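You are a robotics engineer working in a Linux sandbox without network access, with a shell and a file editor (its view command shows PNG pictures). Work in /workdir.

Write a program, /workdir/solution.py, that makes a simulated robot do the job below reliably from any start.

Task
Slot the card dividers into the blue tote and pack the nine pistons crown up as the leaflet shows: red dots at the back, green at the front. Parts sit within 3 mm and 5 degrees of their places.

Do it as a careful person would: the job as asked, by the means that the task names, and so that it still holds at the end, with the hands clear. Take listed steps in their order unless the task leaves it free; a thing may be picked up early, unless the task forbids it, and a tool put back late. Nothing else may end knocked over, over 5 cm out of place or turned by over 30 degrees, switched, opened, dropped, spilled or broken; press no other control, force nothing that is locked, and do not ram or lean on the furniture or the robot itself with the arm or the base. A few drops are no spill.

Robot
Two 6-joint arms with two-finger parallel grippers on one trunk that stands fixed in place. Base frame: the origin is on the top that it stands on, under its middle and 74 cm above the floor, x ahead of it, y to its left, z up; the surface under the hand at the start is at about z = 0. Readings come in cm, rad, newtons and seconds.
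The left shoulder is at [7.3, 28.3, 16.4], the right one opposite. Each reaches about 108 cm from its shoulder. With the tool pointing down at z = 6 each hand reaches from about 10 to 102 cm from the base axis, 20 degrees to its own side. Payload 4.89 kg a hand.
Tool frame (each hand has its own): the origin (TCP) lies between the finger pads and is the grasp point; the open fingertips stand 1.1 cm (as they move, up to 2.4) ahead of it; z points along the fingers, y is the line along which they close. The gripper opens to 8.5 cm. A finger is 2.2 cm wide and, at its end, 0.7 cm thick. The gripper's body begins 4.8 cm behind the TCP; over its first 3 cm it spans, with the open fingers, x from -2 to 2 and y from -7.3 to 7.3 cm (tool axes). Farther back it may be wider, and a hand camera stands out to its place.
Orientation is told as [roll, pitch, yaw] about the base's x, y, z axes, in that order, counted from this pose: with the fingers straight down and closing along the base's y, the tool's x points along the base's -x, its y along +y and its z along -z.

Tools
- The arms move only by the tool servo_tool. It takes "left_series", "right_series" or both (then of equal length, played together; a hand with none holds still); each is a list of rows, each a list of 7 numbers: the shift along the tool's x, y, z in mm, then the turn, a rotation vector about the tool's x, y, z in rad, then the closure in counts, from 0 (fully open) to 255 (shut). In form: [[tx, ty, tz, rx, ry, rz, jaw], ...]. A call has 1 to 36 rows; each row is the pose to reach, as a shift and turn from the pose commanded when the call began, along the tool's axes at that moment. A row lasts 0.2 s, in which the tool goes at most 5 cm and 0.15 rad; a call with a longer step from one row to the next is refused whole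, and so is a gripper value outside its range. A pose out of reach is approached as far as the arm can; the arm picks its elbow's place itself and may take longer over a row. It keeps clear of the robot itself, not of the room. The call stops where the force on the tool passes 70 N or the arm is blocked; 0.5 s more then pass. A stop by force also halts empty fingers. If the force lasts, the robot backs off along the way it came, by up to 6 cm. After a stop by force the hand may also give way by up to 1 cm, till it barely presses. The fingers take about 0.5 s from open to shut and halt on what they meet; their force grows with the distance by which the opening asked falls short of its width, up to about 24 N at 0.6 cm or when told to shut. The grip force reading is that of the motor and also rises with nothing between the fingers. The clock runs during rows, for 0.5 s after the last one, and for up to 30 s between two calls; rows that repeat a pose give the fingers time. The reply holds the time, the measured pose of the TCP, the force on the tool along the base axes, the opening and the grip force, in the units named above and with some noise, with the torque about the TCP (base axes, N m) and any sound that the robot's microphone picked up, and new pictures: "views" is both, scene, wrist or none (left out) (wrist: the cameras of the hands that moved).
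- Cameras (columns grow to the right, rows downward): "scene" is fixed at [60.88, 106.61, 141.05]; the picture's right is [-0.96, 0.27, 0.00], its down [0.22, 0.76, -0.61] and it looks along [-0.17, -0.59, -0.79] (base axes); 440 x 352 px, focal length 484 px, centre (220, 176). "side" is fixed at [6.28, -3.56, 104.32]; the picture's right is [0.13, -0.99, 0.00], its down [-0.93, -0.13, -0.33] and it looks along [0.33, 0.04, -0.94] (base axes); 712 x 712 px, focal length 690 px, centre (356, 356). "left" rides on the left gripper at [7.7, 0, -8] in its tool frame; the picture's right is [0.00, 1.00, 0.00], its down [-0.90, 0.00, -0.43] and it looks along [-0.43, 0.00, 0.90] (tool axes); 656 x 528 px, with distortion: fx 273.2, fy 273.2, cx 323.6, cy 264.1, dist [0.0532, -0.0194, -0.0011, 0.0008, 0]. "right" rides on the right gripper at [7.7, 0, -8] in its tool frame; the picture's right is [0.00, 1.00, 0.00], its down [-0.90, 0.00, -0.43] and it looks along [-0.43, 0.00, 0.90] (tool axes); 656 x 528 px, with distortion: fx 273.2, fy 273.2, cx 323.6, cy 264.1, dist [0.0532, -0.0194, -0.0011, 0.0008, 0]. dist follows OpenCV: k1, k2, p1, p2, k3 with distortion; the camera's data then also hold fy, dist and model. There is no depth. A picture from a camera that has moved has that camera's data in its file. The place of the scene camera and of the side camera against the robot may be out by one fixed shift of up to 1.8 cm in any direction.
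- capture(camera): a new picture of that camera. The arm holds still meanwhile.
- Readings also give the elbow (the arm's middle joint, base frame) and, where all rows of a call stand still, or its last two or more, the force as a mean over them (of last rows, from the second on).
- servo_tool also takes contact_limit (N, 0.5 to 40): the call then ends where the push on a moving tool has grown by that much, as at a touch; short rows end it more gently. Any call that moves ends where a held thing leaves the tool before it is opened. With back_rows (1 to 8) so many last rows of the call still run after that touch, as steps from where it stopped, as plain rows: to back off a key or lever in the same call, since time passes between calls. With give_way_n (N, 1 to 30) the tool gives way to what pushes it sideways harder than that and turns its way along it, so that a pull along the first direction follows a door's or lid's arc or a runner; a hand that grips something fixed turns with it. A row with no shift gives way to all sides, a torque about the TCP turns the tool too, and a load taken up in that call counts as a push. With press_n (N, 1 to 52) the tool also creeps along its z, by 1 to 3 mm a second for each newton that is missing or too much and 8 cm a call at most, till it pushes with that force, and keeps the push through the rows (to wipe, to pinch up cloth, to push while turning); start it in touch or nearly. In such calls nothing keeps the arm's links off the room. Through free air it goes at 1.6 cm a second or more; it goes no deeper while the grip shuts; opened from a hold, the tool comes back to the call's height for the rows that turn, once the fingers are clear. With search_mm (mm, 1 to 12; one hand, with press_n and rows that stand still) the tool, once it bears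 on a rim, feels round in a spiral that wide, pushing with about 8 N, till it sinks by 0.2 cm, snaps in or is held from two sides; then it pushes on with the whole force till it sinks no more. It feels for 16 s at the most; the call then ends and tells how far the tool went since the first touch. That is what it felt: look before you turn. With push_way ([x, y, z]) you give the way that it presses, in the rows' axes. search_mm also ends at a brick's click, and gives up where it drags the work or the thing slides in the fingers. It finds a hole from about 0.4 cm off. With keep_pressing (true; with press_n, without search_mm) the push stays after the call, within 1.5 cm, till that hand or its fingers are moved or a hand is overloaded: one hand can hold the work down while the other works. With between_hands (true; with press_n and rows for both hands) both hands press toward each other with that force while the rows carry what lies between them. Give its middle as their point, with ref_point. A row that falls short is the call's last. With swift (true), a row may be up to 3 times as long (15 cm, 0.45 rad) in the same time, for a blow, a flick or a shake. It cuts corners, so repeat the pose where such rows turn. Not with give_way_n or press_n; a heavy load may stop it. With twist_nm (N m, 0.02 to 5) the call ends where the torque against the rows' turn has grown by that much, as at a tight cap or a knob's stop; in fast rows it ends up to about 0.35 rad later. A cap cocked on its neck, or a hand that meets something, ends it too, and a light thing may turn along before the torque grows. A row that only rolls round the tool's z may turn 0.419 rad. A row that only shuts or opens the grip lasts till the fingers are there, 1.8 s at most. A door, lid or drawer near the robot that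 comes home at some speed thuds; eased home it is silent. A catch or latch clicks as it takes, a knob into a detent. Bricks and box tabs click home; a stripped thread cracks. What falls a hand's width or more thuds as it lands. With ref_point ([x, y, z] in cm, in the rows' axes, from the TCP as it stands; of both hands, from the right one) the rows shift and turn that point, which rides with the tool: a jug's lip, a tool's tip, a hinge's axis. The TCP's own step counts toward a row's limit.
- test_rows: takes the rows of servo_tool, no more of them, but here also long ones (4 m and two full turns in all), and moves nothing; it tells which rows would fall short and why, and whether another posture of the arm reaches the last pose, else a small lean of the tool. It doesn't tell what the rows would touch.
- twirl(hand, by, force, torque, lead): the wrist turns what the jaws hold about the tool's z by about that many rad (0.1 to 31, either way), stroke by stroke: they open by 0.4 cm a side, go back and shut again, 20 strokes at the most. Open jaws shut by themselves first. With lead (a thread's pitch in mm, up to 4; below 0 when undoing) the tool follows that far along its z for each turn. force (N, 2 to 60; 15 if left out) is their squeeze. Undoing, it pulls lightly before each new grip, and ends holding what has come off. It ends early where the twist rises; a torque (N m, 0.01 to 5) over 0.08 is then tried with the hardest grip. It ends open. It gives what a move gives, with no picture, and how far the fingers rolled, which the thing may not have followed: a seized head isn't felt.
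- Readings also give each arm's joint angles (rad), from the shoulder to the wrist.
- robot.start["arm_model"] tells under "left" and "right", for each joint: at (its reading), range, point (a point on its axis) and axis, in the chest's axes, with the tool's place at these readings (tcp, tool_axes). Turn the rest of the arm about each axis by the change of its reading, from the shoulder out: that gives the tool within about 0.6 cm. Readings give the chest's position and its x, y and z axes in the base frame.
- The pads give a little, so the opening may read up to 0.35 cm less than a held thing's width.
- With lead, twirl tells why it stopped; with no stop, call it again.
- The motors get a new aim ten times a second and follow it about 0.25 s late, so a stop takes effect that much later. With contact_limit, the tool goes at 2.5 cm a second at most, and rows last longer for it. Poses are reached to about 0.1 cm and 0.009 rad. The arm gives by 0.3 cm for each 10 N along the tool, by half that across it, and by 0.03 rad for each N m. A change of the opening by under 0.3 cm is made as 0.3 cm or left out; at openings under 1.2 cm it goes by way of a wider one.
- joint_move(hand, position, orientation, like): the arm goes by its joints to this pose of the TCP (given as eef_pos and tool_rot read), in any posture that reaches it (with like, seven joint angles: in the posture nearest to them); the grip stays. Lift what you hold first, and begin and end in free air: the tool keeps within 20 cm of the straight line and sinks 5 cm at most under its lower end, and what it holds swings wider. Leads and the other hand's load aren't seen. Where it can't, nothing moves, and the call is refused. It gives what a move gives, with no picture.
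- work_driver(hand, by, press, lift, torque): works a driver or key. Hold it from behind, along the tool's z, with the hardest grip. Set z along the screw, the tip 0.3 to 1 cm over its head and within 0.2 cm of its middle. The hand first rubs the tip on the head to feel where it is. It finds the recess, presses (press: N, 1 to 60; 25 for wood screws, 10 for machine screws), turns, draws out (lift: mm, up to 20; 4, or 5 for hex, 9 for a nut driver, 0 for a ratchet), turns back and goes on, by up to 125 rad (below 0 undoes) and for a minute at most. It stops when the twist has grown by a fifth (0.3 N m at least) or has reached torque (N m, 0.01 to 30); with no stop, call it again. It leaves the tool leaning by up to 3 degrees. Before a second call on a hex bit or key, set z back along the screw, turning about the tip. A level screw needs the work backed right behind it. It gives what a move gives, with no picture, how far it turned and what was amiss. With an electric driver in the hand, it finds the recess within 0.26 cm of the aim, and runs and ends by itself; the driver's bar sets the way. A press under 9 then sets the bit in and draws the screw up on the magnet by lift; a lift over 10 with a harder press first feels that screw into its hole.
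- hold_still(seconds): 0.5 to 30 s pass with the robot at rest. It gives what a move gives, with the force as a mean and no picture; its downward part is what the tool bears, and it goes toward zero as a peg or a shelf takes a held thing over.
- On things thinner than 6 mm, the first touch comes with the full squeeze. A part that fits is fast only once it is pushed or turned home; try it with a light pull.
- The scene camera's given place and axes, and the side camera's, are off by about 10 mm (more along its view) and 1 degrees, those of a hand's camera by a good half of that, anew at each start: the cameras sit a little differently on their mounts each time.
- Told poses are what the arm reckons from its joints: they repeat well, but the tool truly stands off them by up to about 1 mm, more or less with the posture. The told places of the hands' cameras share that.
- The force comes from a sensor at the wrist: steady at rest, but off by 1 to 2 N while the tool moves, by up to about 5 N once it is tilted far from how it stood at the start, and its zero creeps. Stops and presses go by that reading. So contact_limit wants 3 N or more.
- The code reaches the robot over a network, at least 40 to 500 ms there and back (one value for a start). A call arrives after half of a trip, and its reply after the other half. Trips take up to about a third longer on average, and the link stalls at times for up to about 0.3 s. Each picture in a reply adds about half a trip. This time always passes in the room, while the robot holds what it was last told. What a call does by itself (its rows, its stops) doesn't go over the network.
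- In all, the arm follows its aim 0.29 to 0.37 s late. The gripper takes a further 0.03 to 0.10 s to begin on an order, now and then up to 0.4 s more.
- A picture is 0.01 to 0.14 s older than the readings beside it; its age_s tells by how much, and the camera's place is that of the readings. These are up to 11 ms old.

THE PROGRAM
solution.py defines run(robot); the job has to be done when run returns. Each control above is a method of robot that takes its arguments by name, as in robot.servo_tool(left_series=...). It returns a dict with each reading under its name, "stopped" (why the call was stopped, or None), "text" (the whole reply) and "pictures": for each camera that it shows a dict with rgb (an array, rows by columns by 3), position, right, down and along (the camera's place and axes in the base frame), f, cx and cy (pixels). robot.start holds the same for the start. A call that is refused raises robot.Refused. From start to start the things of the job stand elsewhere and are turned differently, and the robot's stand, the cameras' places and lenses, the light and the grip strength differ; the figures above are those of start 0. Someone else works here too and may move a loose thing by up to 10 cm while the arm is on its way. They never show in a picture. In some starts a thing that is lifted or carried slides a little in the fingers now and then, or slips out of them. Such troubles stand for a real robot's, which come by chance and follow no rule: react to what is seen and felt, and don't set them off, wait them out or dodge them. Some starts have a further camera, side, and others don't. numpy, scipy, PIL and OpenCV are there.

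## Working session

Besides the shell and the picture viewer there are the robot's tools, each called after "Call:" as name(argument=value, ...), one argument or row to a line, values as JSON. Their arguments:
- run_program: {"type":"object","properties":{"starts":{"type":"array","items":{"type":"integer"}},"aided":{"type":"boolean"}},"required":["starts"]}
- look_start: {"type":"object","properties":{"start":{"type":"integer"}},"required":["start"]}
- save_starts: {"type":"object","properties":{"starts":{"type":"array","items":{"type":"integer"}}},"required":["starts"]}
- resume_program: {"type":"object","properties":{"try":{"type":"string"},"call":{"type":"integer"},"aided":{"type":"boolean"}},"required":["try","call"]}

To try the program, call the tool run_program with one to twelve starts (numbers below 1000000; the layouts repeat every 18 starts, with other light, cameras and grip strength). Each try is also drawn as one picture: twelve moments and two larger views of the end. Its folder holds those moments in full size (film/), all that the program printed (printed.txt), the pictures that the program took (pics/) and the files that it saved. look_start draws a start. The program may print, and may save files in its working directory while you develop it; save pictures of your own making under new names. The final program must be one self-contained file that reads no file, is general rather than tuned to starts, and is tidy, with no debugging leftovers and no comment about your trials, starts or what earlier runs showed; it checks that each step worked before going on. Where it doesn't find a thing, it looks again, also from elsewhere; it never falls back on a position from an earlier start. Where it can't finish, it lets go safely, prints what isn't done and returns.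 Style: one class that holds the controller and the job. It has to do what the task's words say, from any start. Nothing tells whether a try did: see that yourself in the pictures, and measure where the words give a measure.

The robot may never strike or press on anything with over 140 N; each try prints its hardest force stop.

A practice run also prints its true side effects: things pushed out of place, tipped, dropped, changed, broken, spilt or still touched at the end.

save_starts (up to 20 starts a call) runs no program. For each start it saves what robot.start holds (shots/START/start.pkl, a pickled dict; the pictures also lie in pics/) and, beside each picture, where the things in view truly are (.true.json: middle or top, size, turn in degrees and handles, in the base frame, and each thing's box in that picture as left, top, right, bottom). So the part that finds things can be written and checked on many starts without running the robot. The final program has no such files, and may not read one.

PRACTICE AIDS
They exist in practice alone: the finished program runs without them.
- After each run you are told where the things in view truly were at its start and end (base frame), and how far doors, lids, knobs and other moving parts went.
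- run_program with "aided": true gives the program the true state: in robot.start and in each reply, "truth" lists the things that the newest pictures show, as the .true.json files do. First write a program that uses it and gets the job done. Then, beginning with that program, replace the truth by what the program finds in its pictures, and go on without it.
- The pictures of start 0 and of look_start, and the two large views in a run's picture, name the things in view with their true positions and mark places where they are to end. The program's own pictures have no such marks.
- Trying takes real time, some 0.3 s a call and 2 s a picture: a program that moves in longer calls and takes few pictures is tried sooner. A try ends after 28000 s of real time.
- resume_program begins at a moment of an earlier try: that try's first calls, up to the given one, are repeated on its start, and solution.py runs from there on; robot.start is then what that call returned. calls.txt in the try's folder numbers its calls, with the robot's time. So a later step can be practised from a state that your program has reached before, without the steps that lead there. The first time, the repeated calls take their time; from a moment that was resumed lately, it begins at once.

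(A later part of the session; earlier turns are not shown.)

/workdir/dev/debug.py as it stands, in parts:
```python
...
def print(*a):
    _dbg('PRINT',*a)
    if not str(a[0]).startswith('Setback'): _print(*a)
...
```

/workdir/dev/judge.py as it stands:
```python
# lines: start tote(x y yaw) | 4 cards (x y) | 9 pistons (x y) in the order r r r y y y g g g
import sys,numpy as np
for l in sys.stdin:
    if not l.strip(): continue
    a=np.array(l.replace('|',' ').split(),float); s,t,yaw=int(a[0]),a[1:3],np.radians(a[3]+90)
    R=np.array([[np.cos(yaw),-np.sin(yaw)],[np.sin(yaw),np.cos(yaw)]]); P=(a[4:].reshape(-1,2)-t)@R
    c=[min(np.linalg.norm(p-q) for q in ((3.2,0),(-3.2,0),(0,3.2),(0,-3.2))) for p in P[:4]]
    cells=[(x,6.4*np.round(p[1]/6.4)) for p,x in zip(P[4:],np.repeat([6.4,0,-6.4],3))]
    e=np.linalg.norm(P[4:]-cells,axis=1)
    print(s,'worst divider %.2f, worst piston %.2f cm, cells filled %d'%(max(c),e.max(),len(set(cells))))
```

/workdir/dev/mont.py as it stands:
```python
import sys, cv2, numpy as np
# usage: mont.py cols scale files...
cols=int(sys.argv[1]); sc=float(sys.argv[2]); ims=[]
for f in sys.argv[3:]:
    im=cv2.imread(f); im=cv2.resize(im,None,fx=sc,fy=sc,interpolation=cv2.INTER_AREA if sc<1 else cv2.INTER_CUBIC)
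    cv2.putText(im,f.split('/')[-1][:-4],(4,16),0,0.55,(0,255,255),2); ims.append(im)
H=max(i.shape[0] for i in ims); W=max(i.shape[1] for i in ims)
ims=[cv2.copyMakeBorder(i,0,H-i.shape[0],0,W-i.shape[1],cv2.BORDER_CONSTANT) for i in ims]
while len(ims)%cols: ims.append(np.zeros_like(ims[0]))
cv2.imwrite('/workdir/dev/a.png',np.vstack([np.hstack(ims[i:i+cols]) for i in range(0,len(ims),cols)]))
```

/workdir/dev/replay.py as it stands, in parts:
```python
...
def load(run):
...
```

View /workdir/dev/a.png

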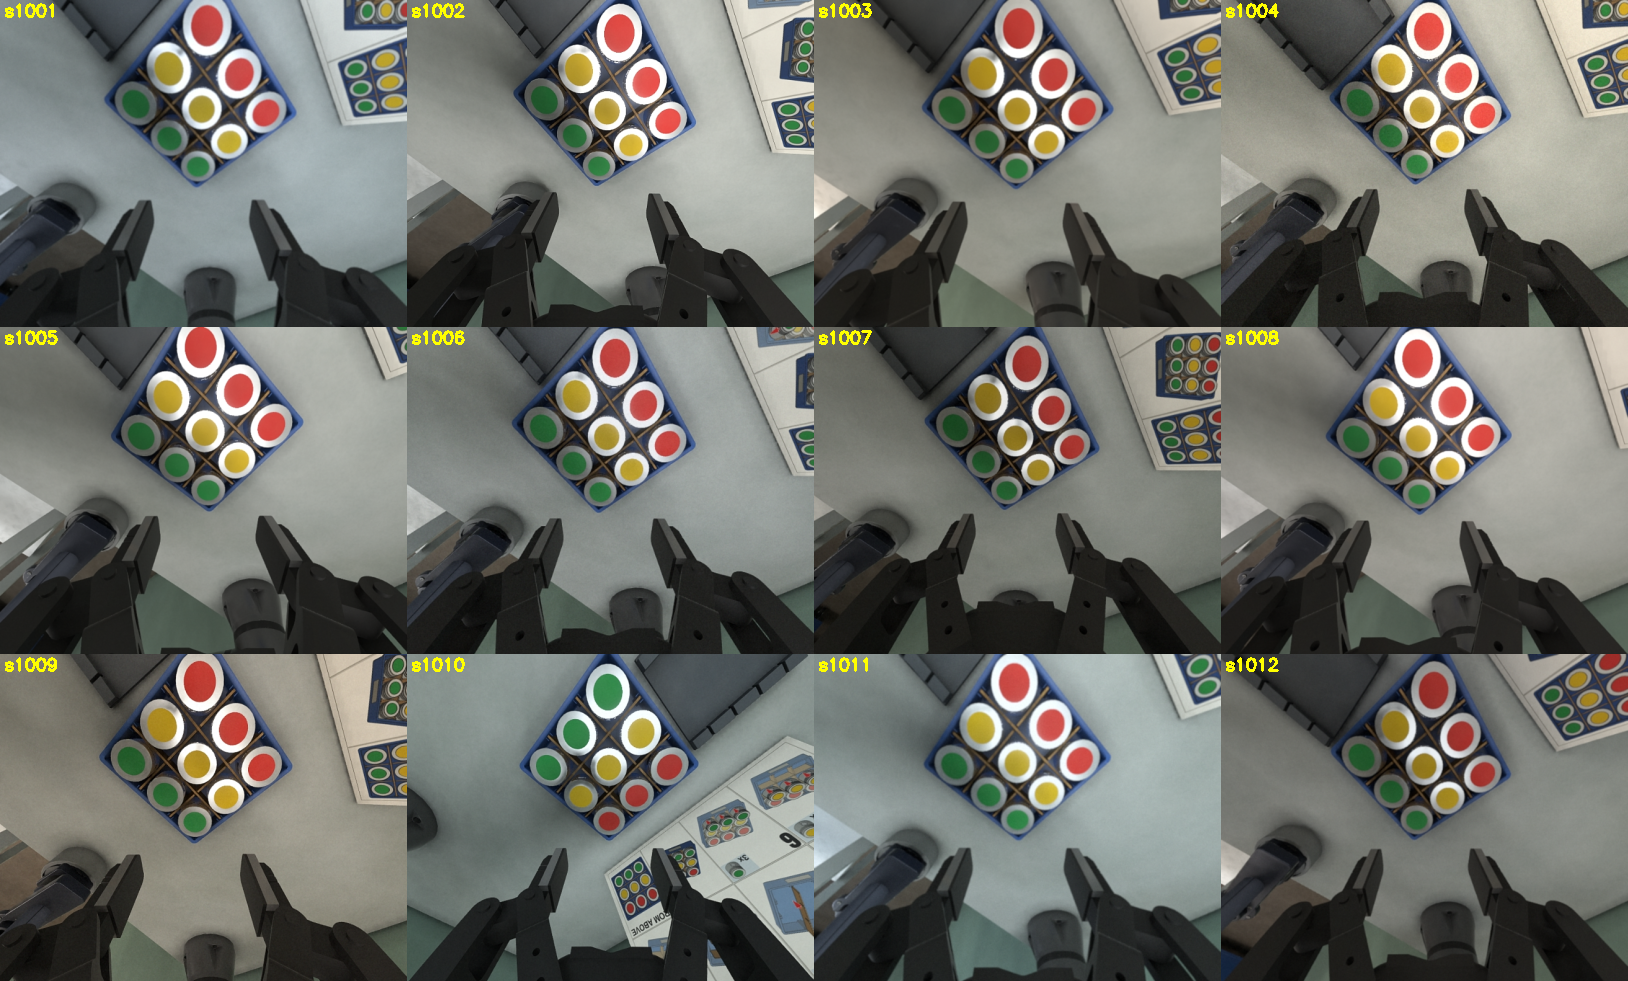

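View /workdir/runs/044_start1012/film.png

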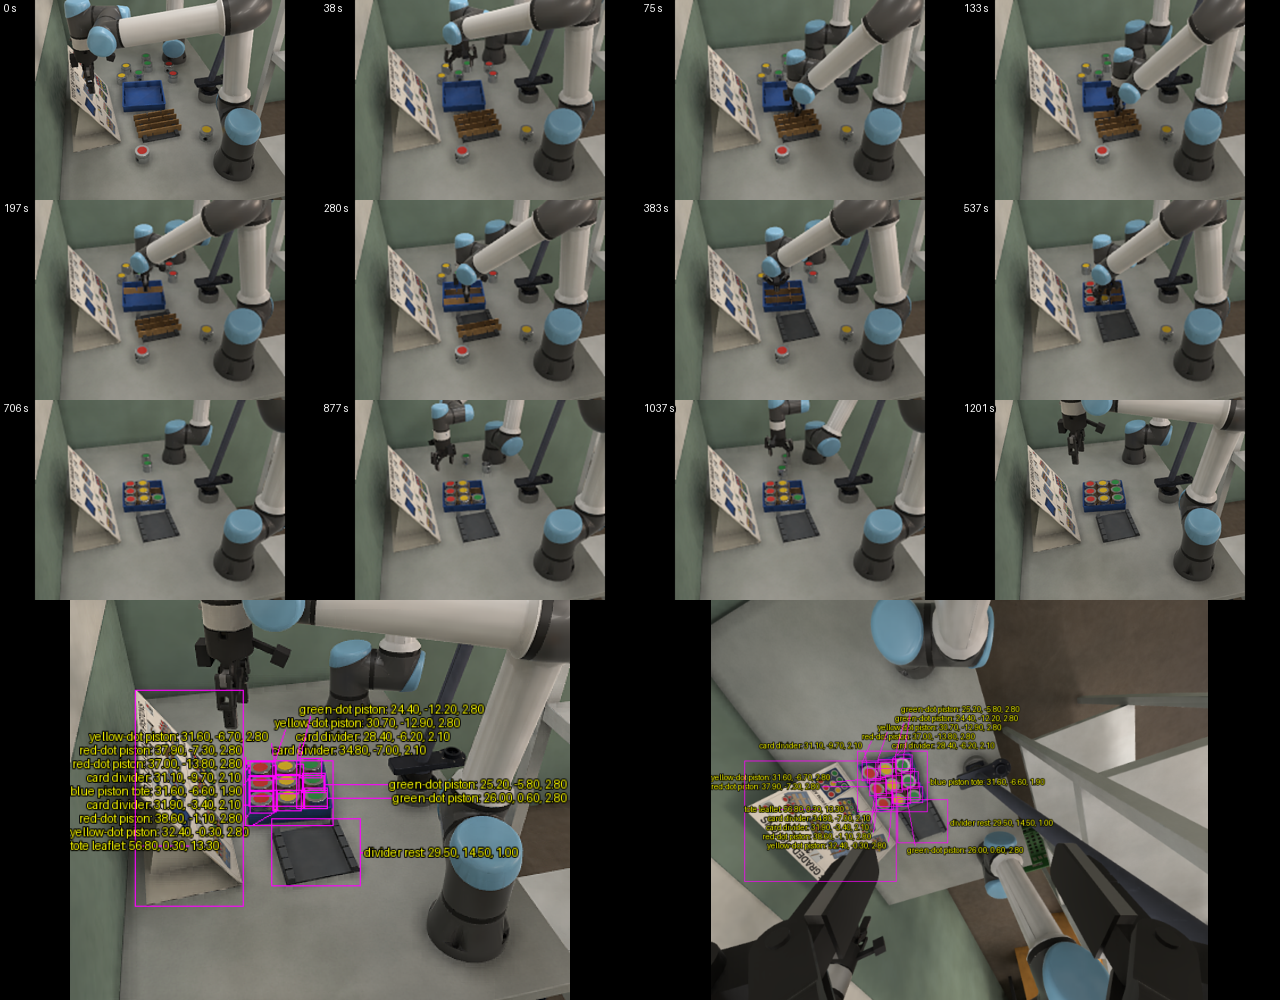

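```bash
cd /workdir && md5sum solution.py dev/main.py
```

```text
15d4a6fbe4a144fd932d3eda4b442db8  solution.py
15d4a6fbe4a144fd932d3eda4b442db8  dev/main.py
```

Call:
run_program(
  starts=[1013,1014,1015,1016,1017,1018,2021,2022,2023,2024,2025,2026],
)

```text
start 1013: the program ran to its end; ended at 694 s after 350 calls; force stops 0; side effects: none; picture: runs/045_start1013/film.png
truly, at the start (base frame, cm): blue piston tote middle [28.6, 0.3, 1.9], turned -93.0 degrees; card divider middle [34.7, 25.9, 2.3], turned -90.0 degrees; card divider middle [34.7, 22.3, 2.3], turned -90.0 degrees; card divider middle [34.7, 18.7, 2.3], turned -90.0 degrees; card divider middle [34.7, 15.1, 2.3], turned -90.0 degrees; red-dot piston middle [20.0, -18.0, 2.4], turned -90.0 degrees; red-dot piston middle [45.6, 34.5, 2.4], turned -30.0 degrees; red-dot piston middle [22.3, -35.8, 2.4], turned -172.0 degrees; yellow-dot piston middle [36.7, -26.5, 2.4], turned 51.0 degrees; yellow-dot piston middle [46.3, -22.9, 2.4], turned 75.0 degrees; yellow-dot piston middle [20.1, 35.3, 2.4], turned 123.0 degrees; green-dot piston middle [36.6, -16.9, 2.4], turned 171.0 degrees; green-dot piston middle [46.9, -35.6, 2.4], turned -170.0 degrees; green-dot piston middle [20.0, -25.6, 2.4], turned -79.0 degrees; tote leaflet middle [62.1, -2.8, 13.3], turned -91.0 degrees; divider rest middle [34.7, 20.5, 1.0], turned -90.0 degrees
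truly, at the end (base frame, cm): blue piston tote middle [28.4, 0.4, 1.9], turned -93.0 degrees; card divider middle [31.7, 0.2, 2.1], turned 177.0 degrees; card divider middle [25.2, 0.6, 2.1], turned 177.0 degrees; card divider middle [28.6, 3.6, 2.1], turned -93.0 degrees; card divider middle [28.3, -2.8, 2.1], turned -93.0 degrees; red-dot piston middle [35.1, 6.5, 2.8], turned -93.0 degrees; red-dot piston middle [34.5, -6.3, 2.8], turned -33.0 degrees; red-dot piston middle [34.8, 0.0, 2.8], turned -171.0 degrees; yellow-dot piston middle [28.4, 0.4, 2.8], turned 48.0 degrees; yellow-dot piston middle [28.8, 6.8, 2.8], turned 76.0 degrees; yellow-dot piston middle [28.1, -6.0, 2.8], turned 105.0 degrees; green-dot piston middle [22.3, 7.2, 2.8], turned 168.0 degrees; green-dot piston middle [22.1, 0.8, 2.8], turned -172.0 degrees; green-dot piston middle [21.7, -5.7, 2.8], turned -83.0 degrees; divider rest middle [34.7, 20.2, 1.0], turned -89.0 degrees; tote leaflet middle [62.1, -2.8, 13.3], turned -91.0 degrees
Setback: the fingers did not close on the part.
Done: four dividers are slotted and nine pistons are packed.

start 1014: the program ran to its end; ended at 636 s after 366 calls; force stops 0; side effects: none; picture: runs/045_start1014/film.png
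truly, at the start (base frame, cm): blue piston tote middle [24.1, -5.9, 1.9], turned 85.0 degrees; card divider middle [29.7, 20.9, 2.3], turned -90.0 degrees; card divider middle [29.7, 17.3, 2.3], turned -90.0 degrees; card divider middle [29.7, 13.7, 2.3], turned -90.0 degrees; card divider middle [29.7, 10.1, 2.3], turned -90.0 degrees; red-dot piston middle [23.0, -22.6, 2.4], turned -97.0 degrees; red-dot piston middle [39.8, 31.8, 2.4], turned -69.0 degrees; red-dot piston middle [22.3, -44.9, 2.4], turned -17.0 degrees; yellow-dot piston middle [33.4, -31.5, 2.4], turned 60.0 degrees; yellow-dot piston middle [40.8, -20.1, 2.4], turned 132.0 degrees; yellow-dot piston middle [18.0, 32.3, 2.4], turned 171.0 degrees; green-dot piston middle [32.1, -21.4, 2.4], turned -173.0 degrees; green-dot piston middle [36.7, -40.7, 2.4], turned -120.0 degrees; green-dot piston middle [14.0, -22.2, 2.4], turned -104.0 degrees; tote leaflet middle [57.7, -8.5, 13.3], turned -91.0 degrees; divider rest middle [29.7, 15.5, 1.0], turned -90.0 degrees
truly, at the end (base frame, cm): blue piston tote middle [24.0, -5.8, 1.9], turned 85.0 degrees; card divider middle [20.8, -5.6, 2.1], turned 175.0 degrees; card divider middle [27.2, -6.1, 2.1], turned 175.0 degrees; card divider middle [23.7, -9.0, 2.1], turned -95.0 degrees; card divider middle [24.3, -2.7, 2.1], turned -95.0 degrees; red-dot piston middle [18.1, 1.1, 2.8], turned -87.0 degrees; red-dot piston middle [17.1, -11.7, 2.8], turned -58.0 degrees; red-dot piston middle [17.6, -5.3, 2.8], turned 8.0 degrees; yellow-dot piston middle [24.0, -5.9, 2.8], turned 70.0 degrees; yellow-dot piston middle [24.5, 0.6, 2.8], turned 142.0 degrees; yellow-dot piston middle [23.5, -12.2, 2.8], turned -178.0 degrees; green-dot piston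 middle [30.9, 0.0, 2.8], turned -178.0 degrees; green-dot piston middle [30.3, -6.4, 2.8], turned -125.0 degrees; green-dot piston middle [29.8, -12.8, 2.8], turned -94.0 degrees; divider rest middle [29.7, 15.6, 1.0], turned -90.0 degrees; tote leaflet middle [57.7, -8.5, 13.3], turned -91.0 degrees
Done: four dividers are slotted and nine pistons are packed.

start 1015: the program ran to its end; ended at 893 s after 407 calls; force stops 0; side effects: none; picture: runs/045_start1015/film.png
truly, at the start (base frame, cm): blue piston tote middle [29.8, -0.4, 1.9], turned -88.0 degrees; card divider middle [34.7, 25.9, 2.3], turned -90.0 degrees; card divider middle [34.7, 22.3, 2.3], turned -90.0 degrees; card divider middle [34.7, 18.7, 2.3], turned -90.0 degrees; card divider middle [34.7, 15.1, 2.3], turned -90.0 degrees; red-dot piston middle [21.9, -16.8, 2.4], turned -72.0 degrees; red-dot piston middle [51.9, 35.4, 2.4], turned 16.0 degrees; red-dot piston middle [21.3, -37.4, 2.4], turned 21.0 degrees; yellow-dot piston middle [36.7, -26.5, 2.4], turned 51.0 degrees; yellow-dot piston middle [45.4, -6.5, 2.4], turned -83.0 degrees; yellow-dot piston middle [17.3, 28.5, 2.4], turned 143.0 degrees; green-dot piston middle [34.4, -16.9, 2.4], turned -73.0 degrees; green-dot piston middle [45.6, -32.2, 2.4], turned -116.0 degrees; green-dot piston middle [17.4, -25.5, 2.4], turned -86.0 degrees; tote leaflet middle [62.5, -0.3, 13.3], turned -89.0 degrees; divider rest middle [34.7, 20.5, 1.0], turned -90.0 degrees
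truly, at the end (base frame, cm): blue piston tote middle [29.6, -0.4, 1.9], turned -88.0 degrees; card divider middle [32.8, -0.3, 2.1], turned -178.0 degrees; card divider middle [26.4, -0.5, 2.1], turned -178.0 degrees; card divider middle [29.5, 2.8, 2.1], turned -88.0 degrees; card divider middle [29.8, -3.6, 2.1], turned -88.0 degrees; red-dot piston middle [35.7, 6.3, 2.8], turned -70.0 degrees; red-dot piston middle [36.3, -6.5, 2.8], turned 18.0 degrees; red-dot piston middle [36.0, -0.2, 2.8], turned 38.0 degrees; yellow-dot piston middle [29.6, -0.4, 2.8], turned 54.0 degrees; yellow-dot piston middle [29.4, 6.0, 2.8], turned -81.0 degrees; yellow-dot piston middle [29.9, -6.8, 2.8], turned 125.0 degrees; green-dot piston middle [23.0, 5.7, 2.8], turned -71.0 degrees; green-dot piston middle [23.2, -0.7, 2.8], turned -116.0 degrees; green-dot piston middle [23.5, -7.1, 2.8], turned -83.0 degrees; divider rest middle [34.7, 20.7, 1.0], turned -90.0 degrees; tote leaflet middle [62.5, -0.3, 13.3], turned -89.0 degrees
Setback: a move was cut short (stopped in row 7 (right hand): the held thing left the tool; the commanded pose is now the measured one).
Done: four dividers are slotted and nine pistons are packed.

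start 1016: the program ran to its end; ended at 776 s after 384 calls; force stops 0; side effects: none; picture: runs/045_start1016/film.png
truly, at the start (base frame, cm): blue piston tote middle [20.4, 9.4, 1.9], turned -86.0 degrees; card divider middle [24.7, 35.9, 2.3], turned -90.0 degrees; card divider middle [24.7, 32.3, 2.3], turned -90.0 degrees; card divider middle [24.7, 28.7, 2.3], turned -90.0 degrees; card divider middle [24.7, 25.1, 2.3], turned -90.0 degrees; red-dot piston middle [16.9, -5.5, 2.4], turned -177.0 degrees; red-dot piston middle [40.7, 36.9, 2.4], turned -15.0 degrees; red-dot piston middle [11.4, -26.6, 2.4], turned -9.0 degrees; yellow-dot piston middle [26.7, -16.5, 2.4], turned 51.0 degrees; yellow-dot piston middle [35.9, 0.6, 2.4], turned 89.0 degrees; yellow-dot piston middle [20.6, 45.8, 2.4], turned 143.0 degrees; green-dot piston middle [26.9, -6.8, 2.4], turned 154.0 degrees; green-dot piston middle [36.4, -22.2, 2.4], turned -97.0 degrees; green-dot piston middle [8.5, -11.5, 2.4], turned -93.0 degrees; tote leaflet middle [52.0, -1.1, 13.3], turned -90.0 degrees; divider rest middle [24.7, 30.5, 1.0], turned -90.0 degrees
truly, at the end (base frame, cm): blue piston tote middle [20.2, 9.3, 1.9], turned -86.0 degrees; card divider middle [23.4, 9.5, 2.1], turned 4.0 degrees; card divider middle [17.1, 9.1, 2.1], turned 4.0 degrees; card divider middle [20.0, 12.5, 2.1], turned -86.0 degrees; card divider middle [20.5, 6.1, 2.1], turned -86.0 degrees; red-dot piston middle [26.2, 16.1, 2.8], turned -143.0 degrees; red-dot piston middle [27.0, 3.4, 2.8], turned -26.0 degrees; red-dot piston middle [26.6, 9.7, 2.8], turned 40.0 degrees; yellow-dot piston middle [20.3, 9.4, 2.8], turned 55.0 degrees; yellow-dot piston middle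 [19.8, 15.7, 2.8], turned 93.0 degrees; yellow-dot piston middle [20.7, 3.0, 2.8], turned 57.0 degrees; green-dot piston middle [13.4, 15.2, 2.8], turned 143.0 degrees; green-dot piston middle [13.8, 8.9, 2.8], turned -109.0 degrees; green-dot piston middle [14.3, 2.4, 2.8], turned 93.0 degrees; tote leaflet middle [52.0, -1.1, 13.3], turned -90.0 degrees; divider rest middle [24.7, 30.4, 1.0], turned -90.0 degrees
Setback: a move was cut short (stopped in row 5 (left hand): the held thing left the tool; the commanded pose is now the measured one).
Setback: the fingers did not close on the part.
Done: four dividers are slotted and nine pistons are packed.

start 1017: the program ran to its end; ended at 590 s after 320 calls; force stops 0; side effects: none; picture: runs/045_start1017/film.png
truly, at the start (base frame, cm): blue piston tote middle [30.4, 0.1, 1.9], turned -85.0 degrees; card divider middle [34.7, 25.9, 2.3], turned -90.0 degrees; card divider middle [34.7, 22.3, 2.3], turned -90.0 degrees; card divider middle [34.7, 18.7, 2.3], turned -90.0 degrees; card divider middle [34.7, 15.1, 2.3], turned -90.0 degrees; red-dot piston middle [24.0, -18.3, 2.4], turned -102.0 degrees; red-dot piston middle [49.0, 31.4, 2.4], turned -12.0 degrees; red-dot piston middle [24.7, -37.9, 2.4], turned 28.0 degrees; yellow-dot piston middle [40.8, -26.4, 2.4], turned 57.0 degrees; yellow-dot piston middle [45.7, -17.5, 2.4], turned 98.0 degrees; yellow-dot piston middle [15.5, 25.8, 2.4], turned 167.0 degrees; green-dot piston middle [34.9, -16.8, 2.4], turned -154.0 degrees; green-dot piston middle [41.2, -39.5, 2.4], turned -111.0 degrees; green-dot piston middle [30.6, -27.6, 2.4], turned -99.0 degrees; tote leaflet middle [60.7, -0.7, 13.3], turned -88.0 degrees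; divider rest middle [34.7, 20.5, 1.0], turned -90.0 degrees
truly, at the end (base frame, cm): blue piston tote middle [30.2, 0.2, 1.9], turned -86.0 degrees; card divider middle [33.4, 0.4, 2.1], turned -176.0 degrees; card divider middle [27.0, -0.1, 2.1], turned -176.0 degrees; card divider middle [30.0, 3.4, 2.1], turned -86.0 degrees; card divider middle [30.5, -3.0, 2.1], turned -86.0 degrees; red-dot piston middle [36.1, 7.1, 2.8], turned -98.0 degrees; red-dot piston middle [37.1, -5.7, 2.8], turned -7.0 degrees; red-dot piston middle [36.6, 0.7, 2.8], turned 32.0 degrees; yellow-dot piston middle [30.2, 0.1, 2.8], turned 61.0 degrees; yellow-dot piston middle [29.8, 6.6, 2.8], turned 103.0 degrees; yellow-dot piston middle [30.8, -6.2, 2.8], turned 171.0 degrees; green-dot piston middle [23.4, 6.1, 2.8], turned -149.0 degrees; green-dot piston middle [24.3, -6.7, 2.8], turned -106.0 degrees; green-dot piston middle [23.9, -0.3, 2.8], turned -95.0 degrees; tote leaflet middle [60.7, -0.7, 13.3], turned -88.0 degrees
Done: four dividers are slotted and nine pistons are packed.

start 1018: the program ran to its end; ended at 668 s after 351 calls; force stops 0; side effects: none; picture: runs/045_start1018/film.png
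truly, at the start (base frame, cm): 
truly, at the end (base frame, cm): blue piston tote middle [29.0, 4.4, 1.9], turned -90.0 degrees; card divider middle [32.2, 4.4, 2.1], turned 0.0 degrees; card divider middle [25.8, 4.4, 2.1], turned -180.0 degrees; card divider middle [29.0, 7.6, 2.1], turned -90.0 degrees; card divider middle [29.0, 1.2, 2.1], turned -90.0 degrees; red-dot piston middle [35.4, 10.9, 2.8], turned -33.0 degrees; red-dot piston middle [35.4, -2.0, 2.8], turned -55.0 degrees; red-dot piston middle [35.4, 4.5, 2.8], turned 10.0 degrees; yellow-dot piston middle [29.0, 4.4, 2.8], turned 66.0 degrees; yellow-dot piston middle [29.0, 10.8, 2.8], turned 95.0 degrees; yellow-dot piston middle [29.1, -2.0, 2.8], turned -108.0 degrees; green-dot piston middle [22.6, 10.7, 2.8], turned 178.0 degrees; green-dot piston middle [22.7, -2.1, 2.8], turned -93.0 degrees; green-dot piston middle [22.6, 4.4, 2.8], turned -74.0 degrees; tote leaflet middle [55.7, -4.7, 13.3], turned -92.0 degrees
Setback: a move was cut short (stopped in row 5 (right hand): the held thing left the tool; the commanded pose is now the measured one).
Done: four dividers are slotted and nine pistons are packed.

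start 2021: the program ran to its end; ended at 712 s after 332 calls; force stops 0; side effects: none; picture: runs/045_start2021/film.png
truly, at the start (base frame, cm): blue piston tote middle [28.6, 0.3, 1.9], turned -93.0 degrees; card divider middle [34.7, 25.9, 2.3], turned -90.0 degrees; card divider middle [34.7, 22.3, 2.3], turned -90.0 degrees; card divider middle [34.7, 18.7, 2.3], turned -90.0 degrees; card divider middle [34.7, 15.1, 2.3], turned -90.0 degrees; red-dot piston middle [20.0, -18.0, 2.4], turned -90.0 degrees; red-dot piston middle [45.6, 34.5, 2.4], turned -30.0 degrees; red-dot piston middle [22.3, -35.8, 2.4], turned -172.0 degrees; yellow-dot piston middle [36.7, -26.5, 2.4], turned 51.0 degrees; yellow-dot piston middle [46.3, -22.9, 2.4], turned 75.0 degrees; yellow-dot piston middle [20.0, 35.3, 2.4], turned 123.0 degrees; green-dot piston middle [36.6, -16.9, 2.4], turned 171.0 degrees; green-dot piston middle [46.9, -35.6, 2.4], turned -170.0 degrees; green-dot piston middle [20.0, -25.6, 2.4], turned -79.0 degrees; tote leaflet middle [62.1, -2.8, 13.3], turned -91.0 degrees; divider rest middle [34.7, 20.5, 1.0], turned -90.0 degrees
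truly, at the end (base frame, cm): blue piston tote middle [28.5, 0.4, 1.9], turned -93.0 degrees; card divider middle [31.7, 0.2, 2.1], turned 177.0 degrees; card divider middle [25.3, 0.5, 2.1], turned 177.0 degrees; card divider middle [28.7, 3.6, 2.1], turned -93.0 degrees; card divider middle [28.4, -2.8, 2.1], turned -93.0 degrees; red-dot piston middle [35.3, 6.5, 2.8], turned -93.0 degrees; red-dot piston middle [34.6, -6.4, 2.8], turned -33.0 degrees; red-dot piston middle [34.9, 0.1, 2.8], turned -175.0 degrees; yellow-dot piston middle [28.6, 0.4, 2.8], turned 48.0 degrees; yellow-dot piston middle [28.9, 6.7, 2.8], turned 72.0 degrees; yellow-dot piston middle [28.2, -6.0, 2.8], turned 105.0 degrees; green-dot piston middle [22.4, 7.2, 2.8], turned 167.0 degrees; green-dot piston middle [22.1, 0.7, 2.8], turned -173.0 degrees; green-dot piston middle [21.9, -5.6, 2.8], turned -82.0 degrees; divider rest middle [34.7, 19.8, 1.0], turned -90.0 degrees; tote leaflet middle [62.1, -2.8, 13.3], turned -91.0 degrees
Done: four dividers are slotted and nine pistons are packed.

start 2022: the program ran to its end; ended at 729 s after 365 calls; force stops 0; side effects: none; picture: runs/045_start2022/film.png
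truly, at the start (base frame, cm): blue piston tote middle [24.1, -5.9, 1.9], turned 85.0 degrees; card divider middle [29.7, 20.9, 2.3], turned -90.0 degrees; card divider middle [29.7, 17.3, 2.3], turned -90.0 degrees; card divider middle [29.7, 13.7, 2.3], turned -90.0 degrees; card divider middle [29.7, 10.1, 2.3], turned -90.0 degrees; red-dot piston middle [23.0, -22.6, 2.4], turned -97.0 degrees; red-dot piston middle [39.8, 31.8, 2.4], turned -69.0 degrees; red-dot piston middle [22.3, -44.9, 2.4], turned -17.0 degrees; yellow-dot piston middle [33.4, -31.4, 2.4], turned 60.0 degrees; yellow-dot piston middle [40.8, -20.1, 2.4], turned 132.0 degrees; yellow-dot piston middle [18.0, 32.3, 2.4], turned 171.0 degrees; green-dot piston middle [32.1, -21.4, 2.4], turned -173.0 degrees; green-dot piston middle [36.7, -40.7, 2.4], turned -120.0 degrees; green-dot piston middle [14.0, -22.2, 2.4], turned -104.0 degrees; tote leaflet middle [57.7, -8.5, 13.3], turned -91.0 degrees; divider rest middle [29.7, 15.5, 1.0], turned -90.0 degrees
truly, at the end (base frame, cm): blue piston tote middle [24.0, -5.9, 1.9], turned 85.0 degrees; card divider middle [20.9, -5.6, 2.1], turned 175.0 degrees; card divider middle [27.2, -6.1, 2.1], turned 176.0 degrees; card divider middle [23.8, -9.1, 2.1], turned -95.0 degrees; card divider middle [24.3, -2.7, 2.1], turned -95.0 degrees; red-dot piston middle [18.1, 1.0, 2.8], turned -86.0 degrees; red-dot piston middle [17.1, -11.7, 2.8], turned -58.0 degrees; red-dot piston middle [17.6, -5.4, 2.8], turned 8.0 degrees; yellow-dot piston middle [23.9, -5.9, 2.8], turned 70.0 degrees; yellow-dot piston middle [24.6, 0.5, 2.8], turned 142.0 degrees; yellow-dot piston middle [23.5, -12.3, 2.8], turned -179.0 degrees; green-dot piston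 middle [31.0, 0.0, 2.8], turned -178.0 degrees; green-dot piston middle [30.4, -6.4, 2.8], turned -125.0 degrees; green-dot piston middle [29.9, -12.8, 2.8], turned -93.0 degrees; divider rest middle [29.7, 15.4, 1.0], turned -90.0 degrees; tote leaflet middle [57.7, -8.5, 13.3], turned -91.0 degrees
Done: four dividers are slotted and nine pistons are packed.

start 2023: the program ran to its end; ended at 1292 s after 538 calls; force stops 0; side effects: none; picture: runs/045_start2023/film.png
truly, at the start (base frame, cm): blue piston tote middle [29.8, -0.4, 1.9], turned -88.0 degrees; card divider middle [34.7, 25.9, 2.3], turned -90.0 degrees; card divider middle [34.7, 22.3, 2.3], turned -90.0 degrees; card divider middle [34.7, 18.7, 2.3], turned -90.0 degrees; card divider middle [34.7, 15.1, 2.3], turned -90.0 degrees; red-dot piston middle [21.9, -16.8, 2.4], turned -72.0 degrees; red-dot piston middle [51.9, 35.3, 2.4], turned 16.0 degrees; red-dot piston middle [21.3, -37.4, 2.4], turned 21.0 degrees; yellow-dot piston middle [36.7, -26.5, 2.4], turned 51.0 degrees; yellow-dot piston middle [45.4, -6.5, 2.4], turned -83.0 degrees; yellow-dot piston middle [17.3, 28.5, 2.4], turned 143.0 degrees; green-dot piston middle [34.4, -16.9, 2.4], turned -73.0 degrees; green-dot piston middle [45.6, -32.2, 2.4], turned -116.0 degrees; green-dot piston middle [17.4, -25.5, 2.4], turned -86.0 degrees; tote leaflet middle [62.5, -0.3, 13.3], turned -89.0 degrees; divider rest middle [34.7, 20.5, 1.0], turned -90.0 degrees
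truly, at the end (base frame, cm): blue piston tote middle [29.7, -0.4, 1.9], turned -88.0 degrees; card divider middle [32.9, -0.2, 2.1], turned -178.0 degrees; card divider middle [26.5, -0.5, 2.1], turned -178.0 degrees; card divider middle [29.5, 2.8, 2.1], turned -88.0 degrees; card divider middle [29.8, -3.6, 2.1], turned -88.0 degrees; red-dot piston middle [35.8, 6.3, 2.8], turned -69.0 degrees; red-dot piston middle [36.3, -6.5, 2.8], turned -4.0 degrees; red-dot piston middle [36.1, -0.2, 2.8], turned 39.0 degrees; yellow-dot piston middle [29.4, 6.0, 2.8], turned 54.0 degrees; yellow-dot piston middle [29.9, -6.9, 2.8], turned -58.0 degrees; yellow-dot piston middle [29.7, -0.3, 2.8], turned 146.0 degrees; green-dot piston middle [23.0, 5.7, 2.8], turned -71.0 degrees; green-dot piston middle [23.3, -0.6, 2.8], turned -113.0 degrees; green-dot piston middle [23.5, -7.0, 2.8], turned -83.0 degrees; divider rest middle [34.7, 20.4, 1.0], turned -90.0 degrees; tote leaflet middle [62.5, -0.3, 13.3], turned -89.0 degrees
Setback: a move was cut short (stopped in row 6 (left hand): the held thing left the tool; the commanded pose is now the measured one).
Setback: a move was cut short (stopped in row 15 (left hand): the held thing left the tool; the commanded pose is now the measured one).
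Setback: a move was cut short (stopped in row 6 (left hand): the held thing left the tool; the commanded pose is now the measured one).
Setback: the fingers did not close on the part.
Done: four dividers are slotted and nine pistons are packed.

start 2024: the program ran to its end; ended at 656 s after 343 calls; force stops 0; side effects: none; picture: runs/045_start2024/film.png
truly, at the start (base frame, cm): blue piston tote middle [20.4, 9.4, 1.9], turned -86.0 degrees; card divider middle [24.7, 35.9, 2.3], turned -90.0 degrees; card divider middle [24.7, 32.3, 2.3], turned -90.0 degrees; card divider middle [24.7, 28.7, 2.3], turned -90.0 degrees; card divider middle [24.7, 25.1, 2.3], turned -90.0 degrees; red-dot piston middle [16.9, -5.5, 2.4], turned -177.0 degrees; red-dot piston middle [40.7, 36.9, 2.4], turned -15.0 degrees; red-dot piston middle [11.4, -26.6, 2.4], turned -9.0 degrees; yellow-dot piston middle [26.7, -16.5, 2.4], turned 51.0 degrees; yellow-dot piston middle [35.9, 0.6, 2.4], turned 89.0 degrees; yellow-dot piston middle [20.6, 45.8, 2.4], turned 143.0 degrees; green-dot piston middle [26.9, -6.8, 2.4], turned 154.0 degrees; green-dot piston middle [36.4, -22.2, 2.4], turned -97.0 degrees; green-dot piston middle [8.5, -11.5, 2.4], turned -93.0 degrees; tote leaflet middle [52.0, -1.1, 13.3], turned -90.0 degrees; divider rest middle [24.7, 30.5, 1.0], turned -90.0 degrees
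truly, at the end (base frame, cm): blue piston tote middle [20.3, 9.3, 1.9], turned -86.0 degrees; card divider middle [23.5, 9.6, 2.1], turned 4.0 degrees; card divider middle [17.1, 9.1, 2.1], turned 4.0 degrees; card divider middle [20.1, 12.5, 2.1], turned -86.0 degrees; card divider middle [20.5, 6.1, 2.1], turned -86.0 degrees; red-dot piston middle [26.4, 16.2, 2.8], turned -143.0 degrees; red-dot piston middle [27.1, 3.3, 2.8], turned -26.0 degrees; red-dot piston middle [26.7, 9.8, 2.8], turned -5.0 degrees; yellow-dot piston middle [20.3, 9.3, 2.8], turned 55.0 degrees; yellow-dot piston middle [19.8, 15.7, 2.8], turned 92.0 degrees; yellow-dot piston middle [20.8, 3.0, 2.8], turned 57.0 degrees; green-dot piston middle [13.5, 15.3, 2.8], turned 143.0 degrees; green-dot piston middle [13.9, 8.9, 2.8], turned -108.0 degrees; green-dot piston middle [14.3, 2.5, 2.8], turned 91.0 degrees; tote leaflet middle [52.0, -1.1, 13.3], turned -90.0 degrees; divider rest middle [24.7, 30.6, 1.0], turned -90.0 degrees
Done: four dividers are slotted and nine pistons are packed.

start 2025: the program ran to its end; ended at 639 s after 354 calls; force stops 0; side effects: none; picture: runs/045_start2025/film.png
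truly, at the start (base frame, cm): blue piston tote middle [30.4, 0.1, 1.9], turned -85.0 degrees; card divider middle [34.7, 25.9, 2.3], turned -90.0 degrees; card divider middle [34.7, 22.3, 2.3], turned -90.0 degrees; card divider middle [34.7, 18.7, 2.3], turned -90.0 degrees; card divider middle [34.7, 15.1, 2.3], turned -90.0 degrees; red-dot piston middle [24.0, -18.3, 2.4], turned -102.0 degrees; red-dot piston middle [49.0, 31.4, 2.4], turned -12.0 degrees; red-dot piston middle [24.7, -37.9, 2.4], turned 28.0 degrees; yellow-dot piston middle [40.8, -26.4, 2.4], turned 57.0 degrees; yellow-dot piston middle [45.7, -17.5, 2.4], turned 98.0 degrees; yellow-dot piston middle [15.5, 25.8, 2.4], turned 167.0 degrees; green-dot piston middle [34.9, -16.8, 2.4], turned -154.0 degrees; green-dot piston middle [41.2, -39.5, 2.4], turned -111.0 degrees; green-dot piston middle [30.6, -27.6, 2.4], turned -99.0 degrees; tote leaflet middle [60.7, -0.7, 13.3], turned -88.0 degrees; divider rest middle [34.7, 20.5, 1.0], turned -90.0 degrees
truly, at the end (base frame, cm): blue piston tote middle [30.2, 0.1, 1.9], turned -85.0 degrees; card divider middle [33.4, 0.4, 2.1], turned -175.0 degrees; card divider middle [27.0, -0.1, 2.1], turned -175.0 degrees; card divider middle [29.9, 3.3, 2.1], turned -86.0 degrees; card divider middle [30.4, -3.1, 2.1], turned -85.0 degrees; red-dot piston middle [36.0, 7.0, 2.8], turned -97.0 degrees; red-dot piston middle [37.0, -5.7, 2.8], turned -7.0 degrees; red-dot piston middle [36.5, 0.6, 2.8], turned 32.0 degrees; yellow-dot piston middle [30.2, 0.1, 2.8], turned 61.0 degrees; yellow-dot piston middle [29.6, 6.5, 2.8], turned 103.0 degrees; yellow-dot piston middle [30.6, -6.2, 2.8], turned 171.0 degrees; green-dot piston middle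 [23.3, 6.1, 2.8], turned -146.0 degrees; green-dot piston middle [24.4, -6.8, 2.8], turned -106.0 degrees; green-dot piston middle [23.8, -0.4, 2.8], turned -95.0 degrees; tote leaflet middle [60.7, -0.7, 13.3], turned -88.0 degrees
Setback: the divider jammed.
Setback: the fingers did not close on the part.
Done: four dividers are slotted and nine pistons are packed.

start 2026: the program ran to its end; ended at 686 s after 349 calls; force stops 0; side effects: none; picture: runs/045_start2026/film.png
truly, at the start (base frame, cm): 
truly, at the end (base frame, cm): blue piston tote middle [29.0, 4.3, 1.9], turned -89.0 degrees; card divider middle [32.1, 4.3, 2.1], turned 1.0 degrees; card divider middle [25.8, 4.2, 2.1], turned -180.0 degrees; card divider middle [28.9, 7.5, 2.1], turned -89.0 degrees; card divider middle [29.0, 1.1, 2.1], turned -89.0 degrees; red-dot piston middle [35.3, 10.7, 2.8], turned -33.0 degrees; red-dot piston middle [35.4, -2.0, 2.8], turned -56.0 degrees; red-dot piston middle [35.3, 4.3, 2.8], turned 10.0 degrees; yellow-dot piston middle [28.9, 4.2, 2.8], turned 66.0 degrees; yellow-dot piston middle [28.9, 10.7, 2.8], turned 95.0 degrees; yellow-dot piston middle [29.0, -2.2, 2.8], turned -107.0 degrees; green-dot piston middle [22.5, 10.6, 2.8], turned 178.0 degrees; green-dot piston middle [22.7, -2.2, 2.8], turned -87.0 degrees; green-dot piston middle [22.6, 4.2, 2.8], turned -74.0 degrees; tote leaflet middle [55.7, -4.7, 13.3], turned -92.0 degrees
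Setback: the fingers did not close on the part.
Done: four dividers are slotted and nine pistons are packed.
```

```bash
cd /workdir && python dev/judge.py <<'E'
1013 28.4 0.4 -93 | 31.7 0.2 25.2 0.6 28.6 3.6 28.3 -2.8 | 35.1 6.5 34.5 -6.3 34.8 0 28.4 0.4 28.8 6.8 28.1 -6.0 22.3 7.2 22.1 0.8 21.7 -5.7
1014 24.0 -5.8 85 | 20.8 -5.6 27.2 -6.1 23.7 -9.0 24.3 -2.7 | 18.1 1.1 17.1 -11.7 17.6 -5.3 24.0 -5.9 24.5 0.6 23.5 -12.2 30.9 0 30.3 -6.4 29.8 -12.8
1015 29.6 -0.4 -88 | 32.8 -0.3 26.4 -0.5 29.5 2.8 29.8 -3.6 | 35.7 6.3 36.3 -6.5 36.0 -0.2 29.6 -0.4 29.4 6.0 29.9 -6.8 23.0 5.7 23.2 -0.7 23.5 -7.1
1016 20.2 9.3 -86 | 23.4 9.5 17.1 9.1 20.0 12.5 20.5 6.1 | 26.2 16.1 27.0 3.4 26.6 9.7 20.3 9.4 19.8 15.7 20.7 3.0 13.4 15.2 13.8 8.9 14.3 2.4
1017 30.2 0.2 -86 | 33.4 0.4 27.0 -0.1 30.0 3.4 30.5 -3.0 | 36.1 7.1 37.1 -5.7 36.6 0.7 30.2 0.1 29.8 6.6 30.8 -6.2 23.4 6.1 24.3 -6.7 23.9 -0.3
1018 29.0 4.4 -90 | 32.2 4.4 25.8 4.4 29.0 7.6 29.0 1.2 | 35.4 10.9 35.4 -2.0 35.4 4.5 29.0 4.4 29.0 10.8 29.1 -2.0 22.6 10.7 22.7 -2.1 22.6 4.4
2021 28.5 0.4 -93 | 31.7 0.2 25.3 0.5 28.7 3.6 28.4 -2.8 | 35.3 6.5 34.6 -6.4 34.9 0.1 28.6 0.4 28.9 6.7 28.2 -6.0 22.4 7.2 22.1 0.7 21.9 -5.6
2022 24.0 -5.9 85 | 20.9 -5.6 27.2 -6.1 23.8 -9.1 24.3 -2.7 | 18.1 1.0 17.1 -11.7 17.6 -5.4 23.9 -5.9 24.6 0.5 23.5 -12.3 31.0 0 30.4 -6.4 29.9 -12.8
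2023 29.7 -0.4 -88 | 32.9 -0.2 26.5 -0.5 29.5 2.8 29.8 -3.6 | 35.8 6.3 36.3 -6.5 36.1 -0.2 29.4 6.0 29.9 -6.9 29.7 -0.3 23.0 5.7 23.3 -0.6 23.5 -7.0
2024 20.3 9.3 -86 | 23.5 9.6 17.1 9.1 20.1 12.5 20.5 6.1 | 26.4 16.2 27.1 3.3 26.7 9.8 20.3 9.3 19.8 15.7 20.8 3.0 13.5 15.3 13.9 8.9 14.3 2.5
2025 30.2 0.1 -85 | 33.4 0.4 27.0 -0.1 29.9 3.3 30.4 -3.1 | 36.0 7.0 37.0 -5.7 36.5 0.6 30.2 0.1 29.6 6.5 30.6 -6.2 23.3 6.1 24.4 -6.8 23.8 -0.4
2026 29.0 4.3 -89 | 32.1 4.3 25.8 4.2 28.9 7.5 29.0 1.1 | 35.3 10.7 35.4 -2.0 35.3 4.3 28.9 4.2 28.9 10.7 29.0 -2.2 22.5 10.6 22.7 -2.2 22.6 4.2
E
cat runs/044_*/printed.txt runs/045_*/printed.txt | sed 's/(stopped in row [0-9]* ([a-z]* hand): /(/' | cut -c1-70 | sort | uniq -c
echo "tries with a drop: $(grep -l 'left the tool' runs/04[45]_*/printed.txt | wc -l); with any setback: $(grep -l Setback runs/04[45]_*/printed.txt | wc -l)"
md5sum solution.py runs/04[45]_*/solution.py | cut -c1-32 | sort | uniq -c; grep -nE "^(import|from) |open\(" solution.py
python dev/mont.py 4 0.45 $(for s in 1013 1014 1015 1016 1017 1018 2021 2022 2023 2024 2025 2026; do f=$(ls runs/045_start$s/pics/*.png | sort -t/ -k4 -n | tail -1); cp $f /tmp/s$s.png; echo /tmp/s$s.png; done)
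```

```text
1013 worst divider 0.11, worst piston 0.11 cm, cells filled 9
1014 worst divider 0.09, worst piston 0.10 cm, cells filled 9
1015 worst divider 0.09, worst piston 0.11 cm, cells filled 9
1016 worst divider 0.10, worst piston 0.14 cm, cells filled 9
1017 worst divider 0.08, worst piston 0.15 cm, cells filled 9
1018 worst divider 0.00, worst piston 0.14 cm, cells filled 9
2021 worst divider 0.07, worst piston 0.14 cm, cells filled 9
2022 worst divider 0.09, worst piston 0.11 cm, cells filled 9
2023 worst divider 0.09, worst piston 0.11 cm, cells filled 9
2024 worst divider 0.08, worst piston 0.18 cm, cells filled 9
2025 worst divider 0.08, worst piston 0.19 cm, cells filled 9
2026 worst divider 0.11, worst piston 0.15 cm, cells filled 9
     24 Done: four dividers are slotted and nine pistons are packed.
      2 Setback: a finger met something on its way down.
     13 Setback: a move was cut short (the held thing left the tool; the comma
      2 Setback: the divider jammed.
      6 Setback: the fingers did not close on the part.
tries with a drop: 7; with any setback: 13
     25 15d4a6fbe4a144fd932d3eda4b442db8
7:from itertools import islice, product
8:from types import SimpleNamespace
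10:import cv2
11:import numpy as np
12:from scipy import ndimage
13:from scipy.optimize import least_squares
14:from scipy.spatial import ConvexHull
15:from scipy.spatial.transform import Rotation
```

View /workdir/dev/a.png

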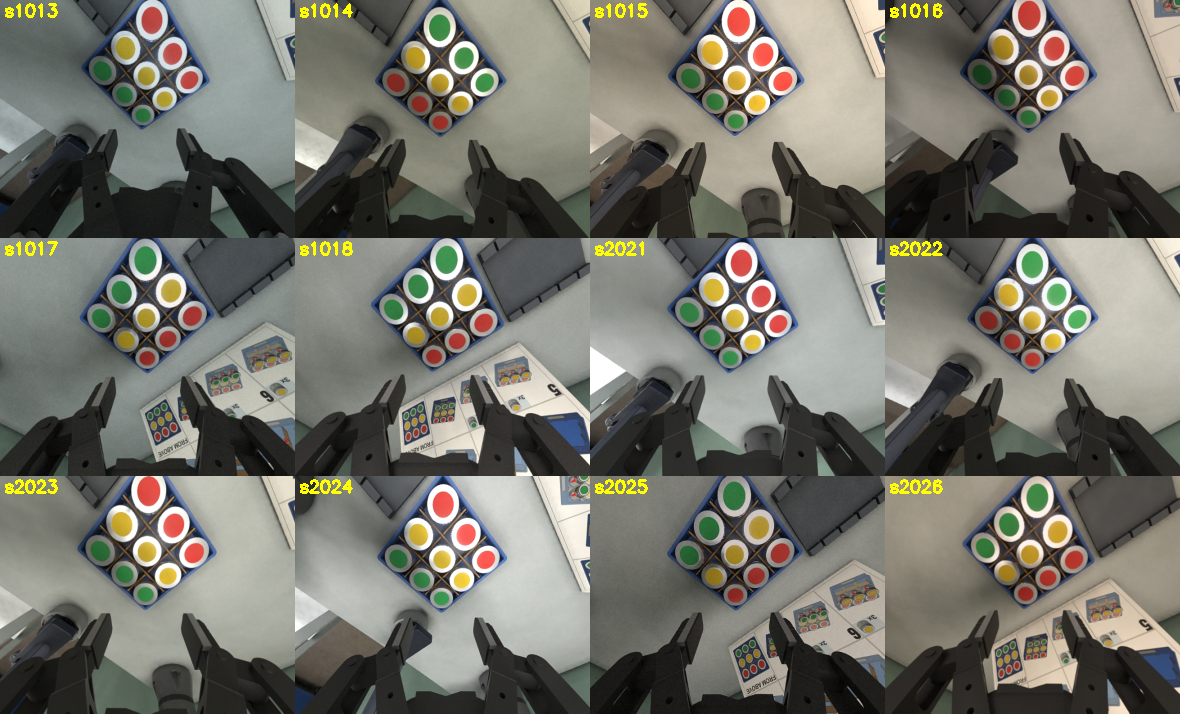

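```bash
cd /workdir && python - <<'E'
import glob,json
fs=sorted(glob.glob('runs/045_start1014/pics/*_left.json'),key=lambda f:int(f.split('/')[-1].split('_')[0]))
for f in fs[9:14]:
    j=json.load(open(f)); print(f.split('/')[-1],[round(x,1) for x in j['position']],[round(x,2) for x in j['along']])
far=max(fs[9:14],key=lambda f:json.load(open(f))['position'][0]*(json.load(open(f))['position'][2]<30))
open('/tmp/far','w').write(far[:-5]+'.png')
E
python dev/mont.py 1 1.0 $(cat /tmp/far)
```

```text
041_left.json [36.9, 28.0, 47.9] [0.15, -0.0, -0.99]
045_left.json [6.5, -4.6, 25.9] [0.43, -0.03, -0.9]
050_left.json [42.2, -7.3, 26.0] [-0.43, 0.04, -0.9]
055_left.json [24.2, 15.2, 23.9] [0.43, 0.0, -0.9]
059_left.json [21.2, 10.1, 16.8] [0.43, -0.0, -0.9]
```

View /workdir/dev/a.png

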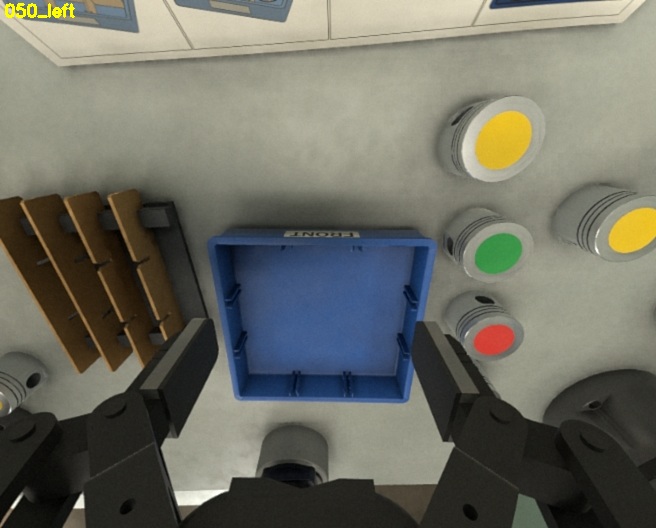

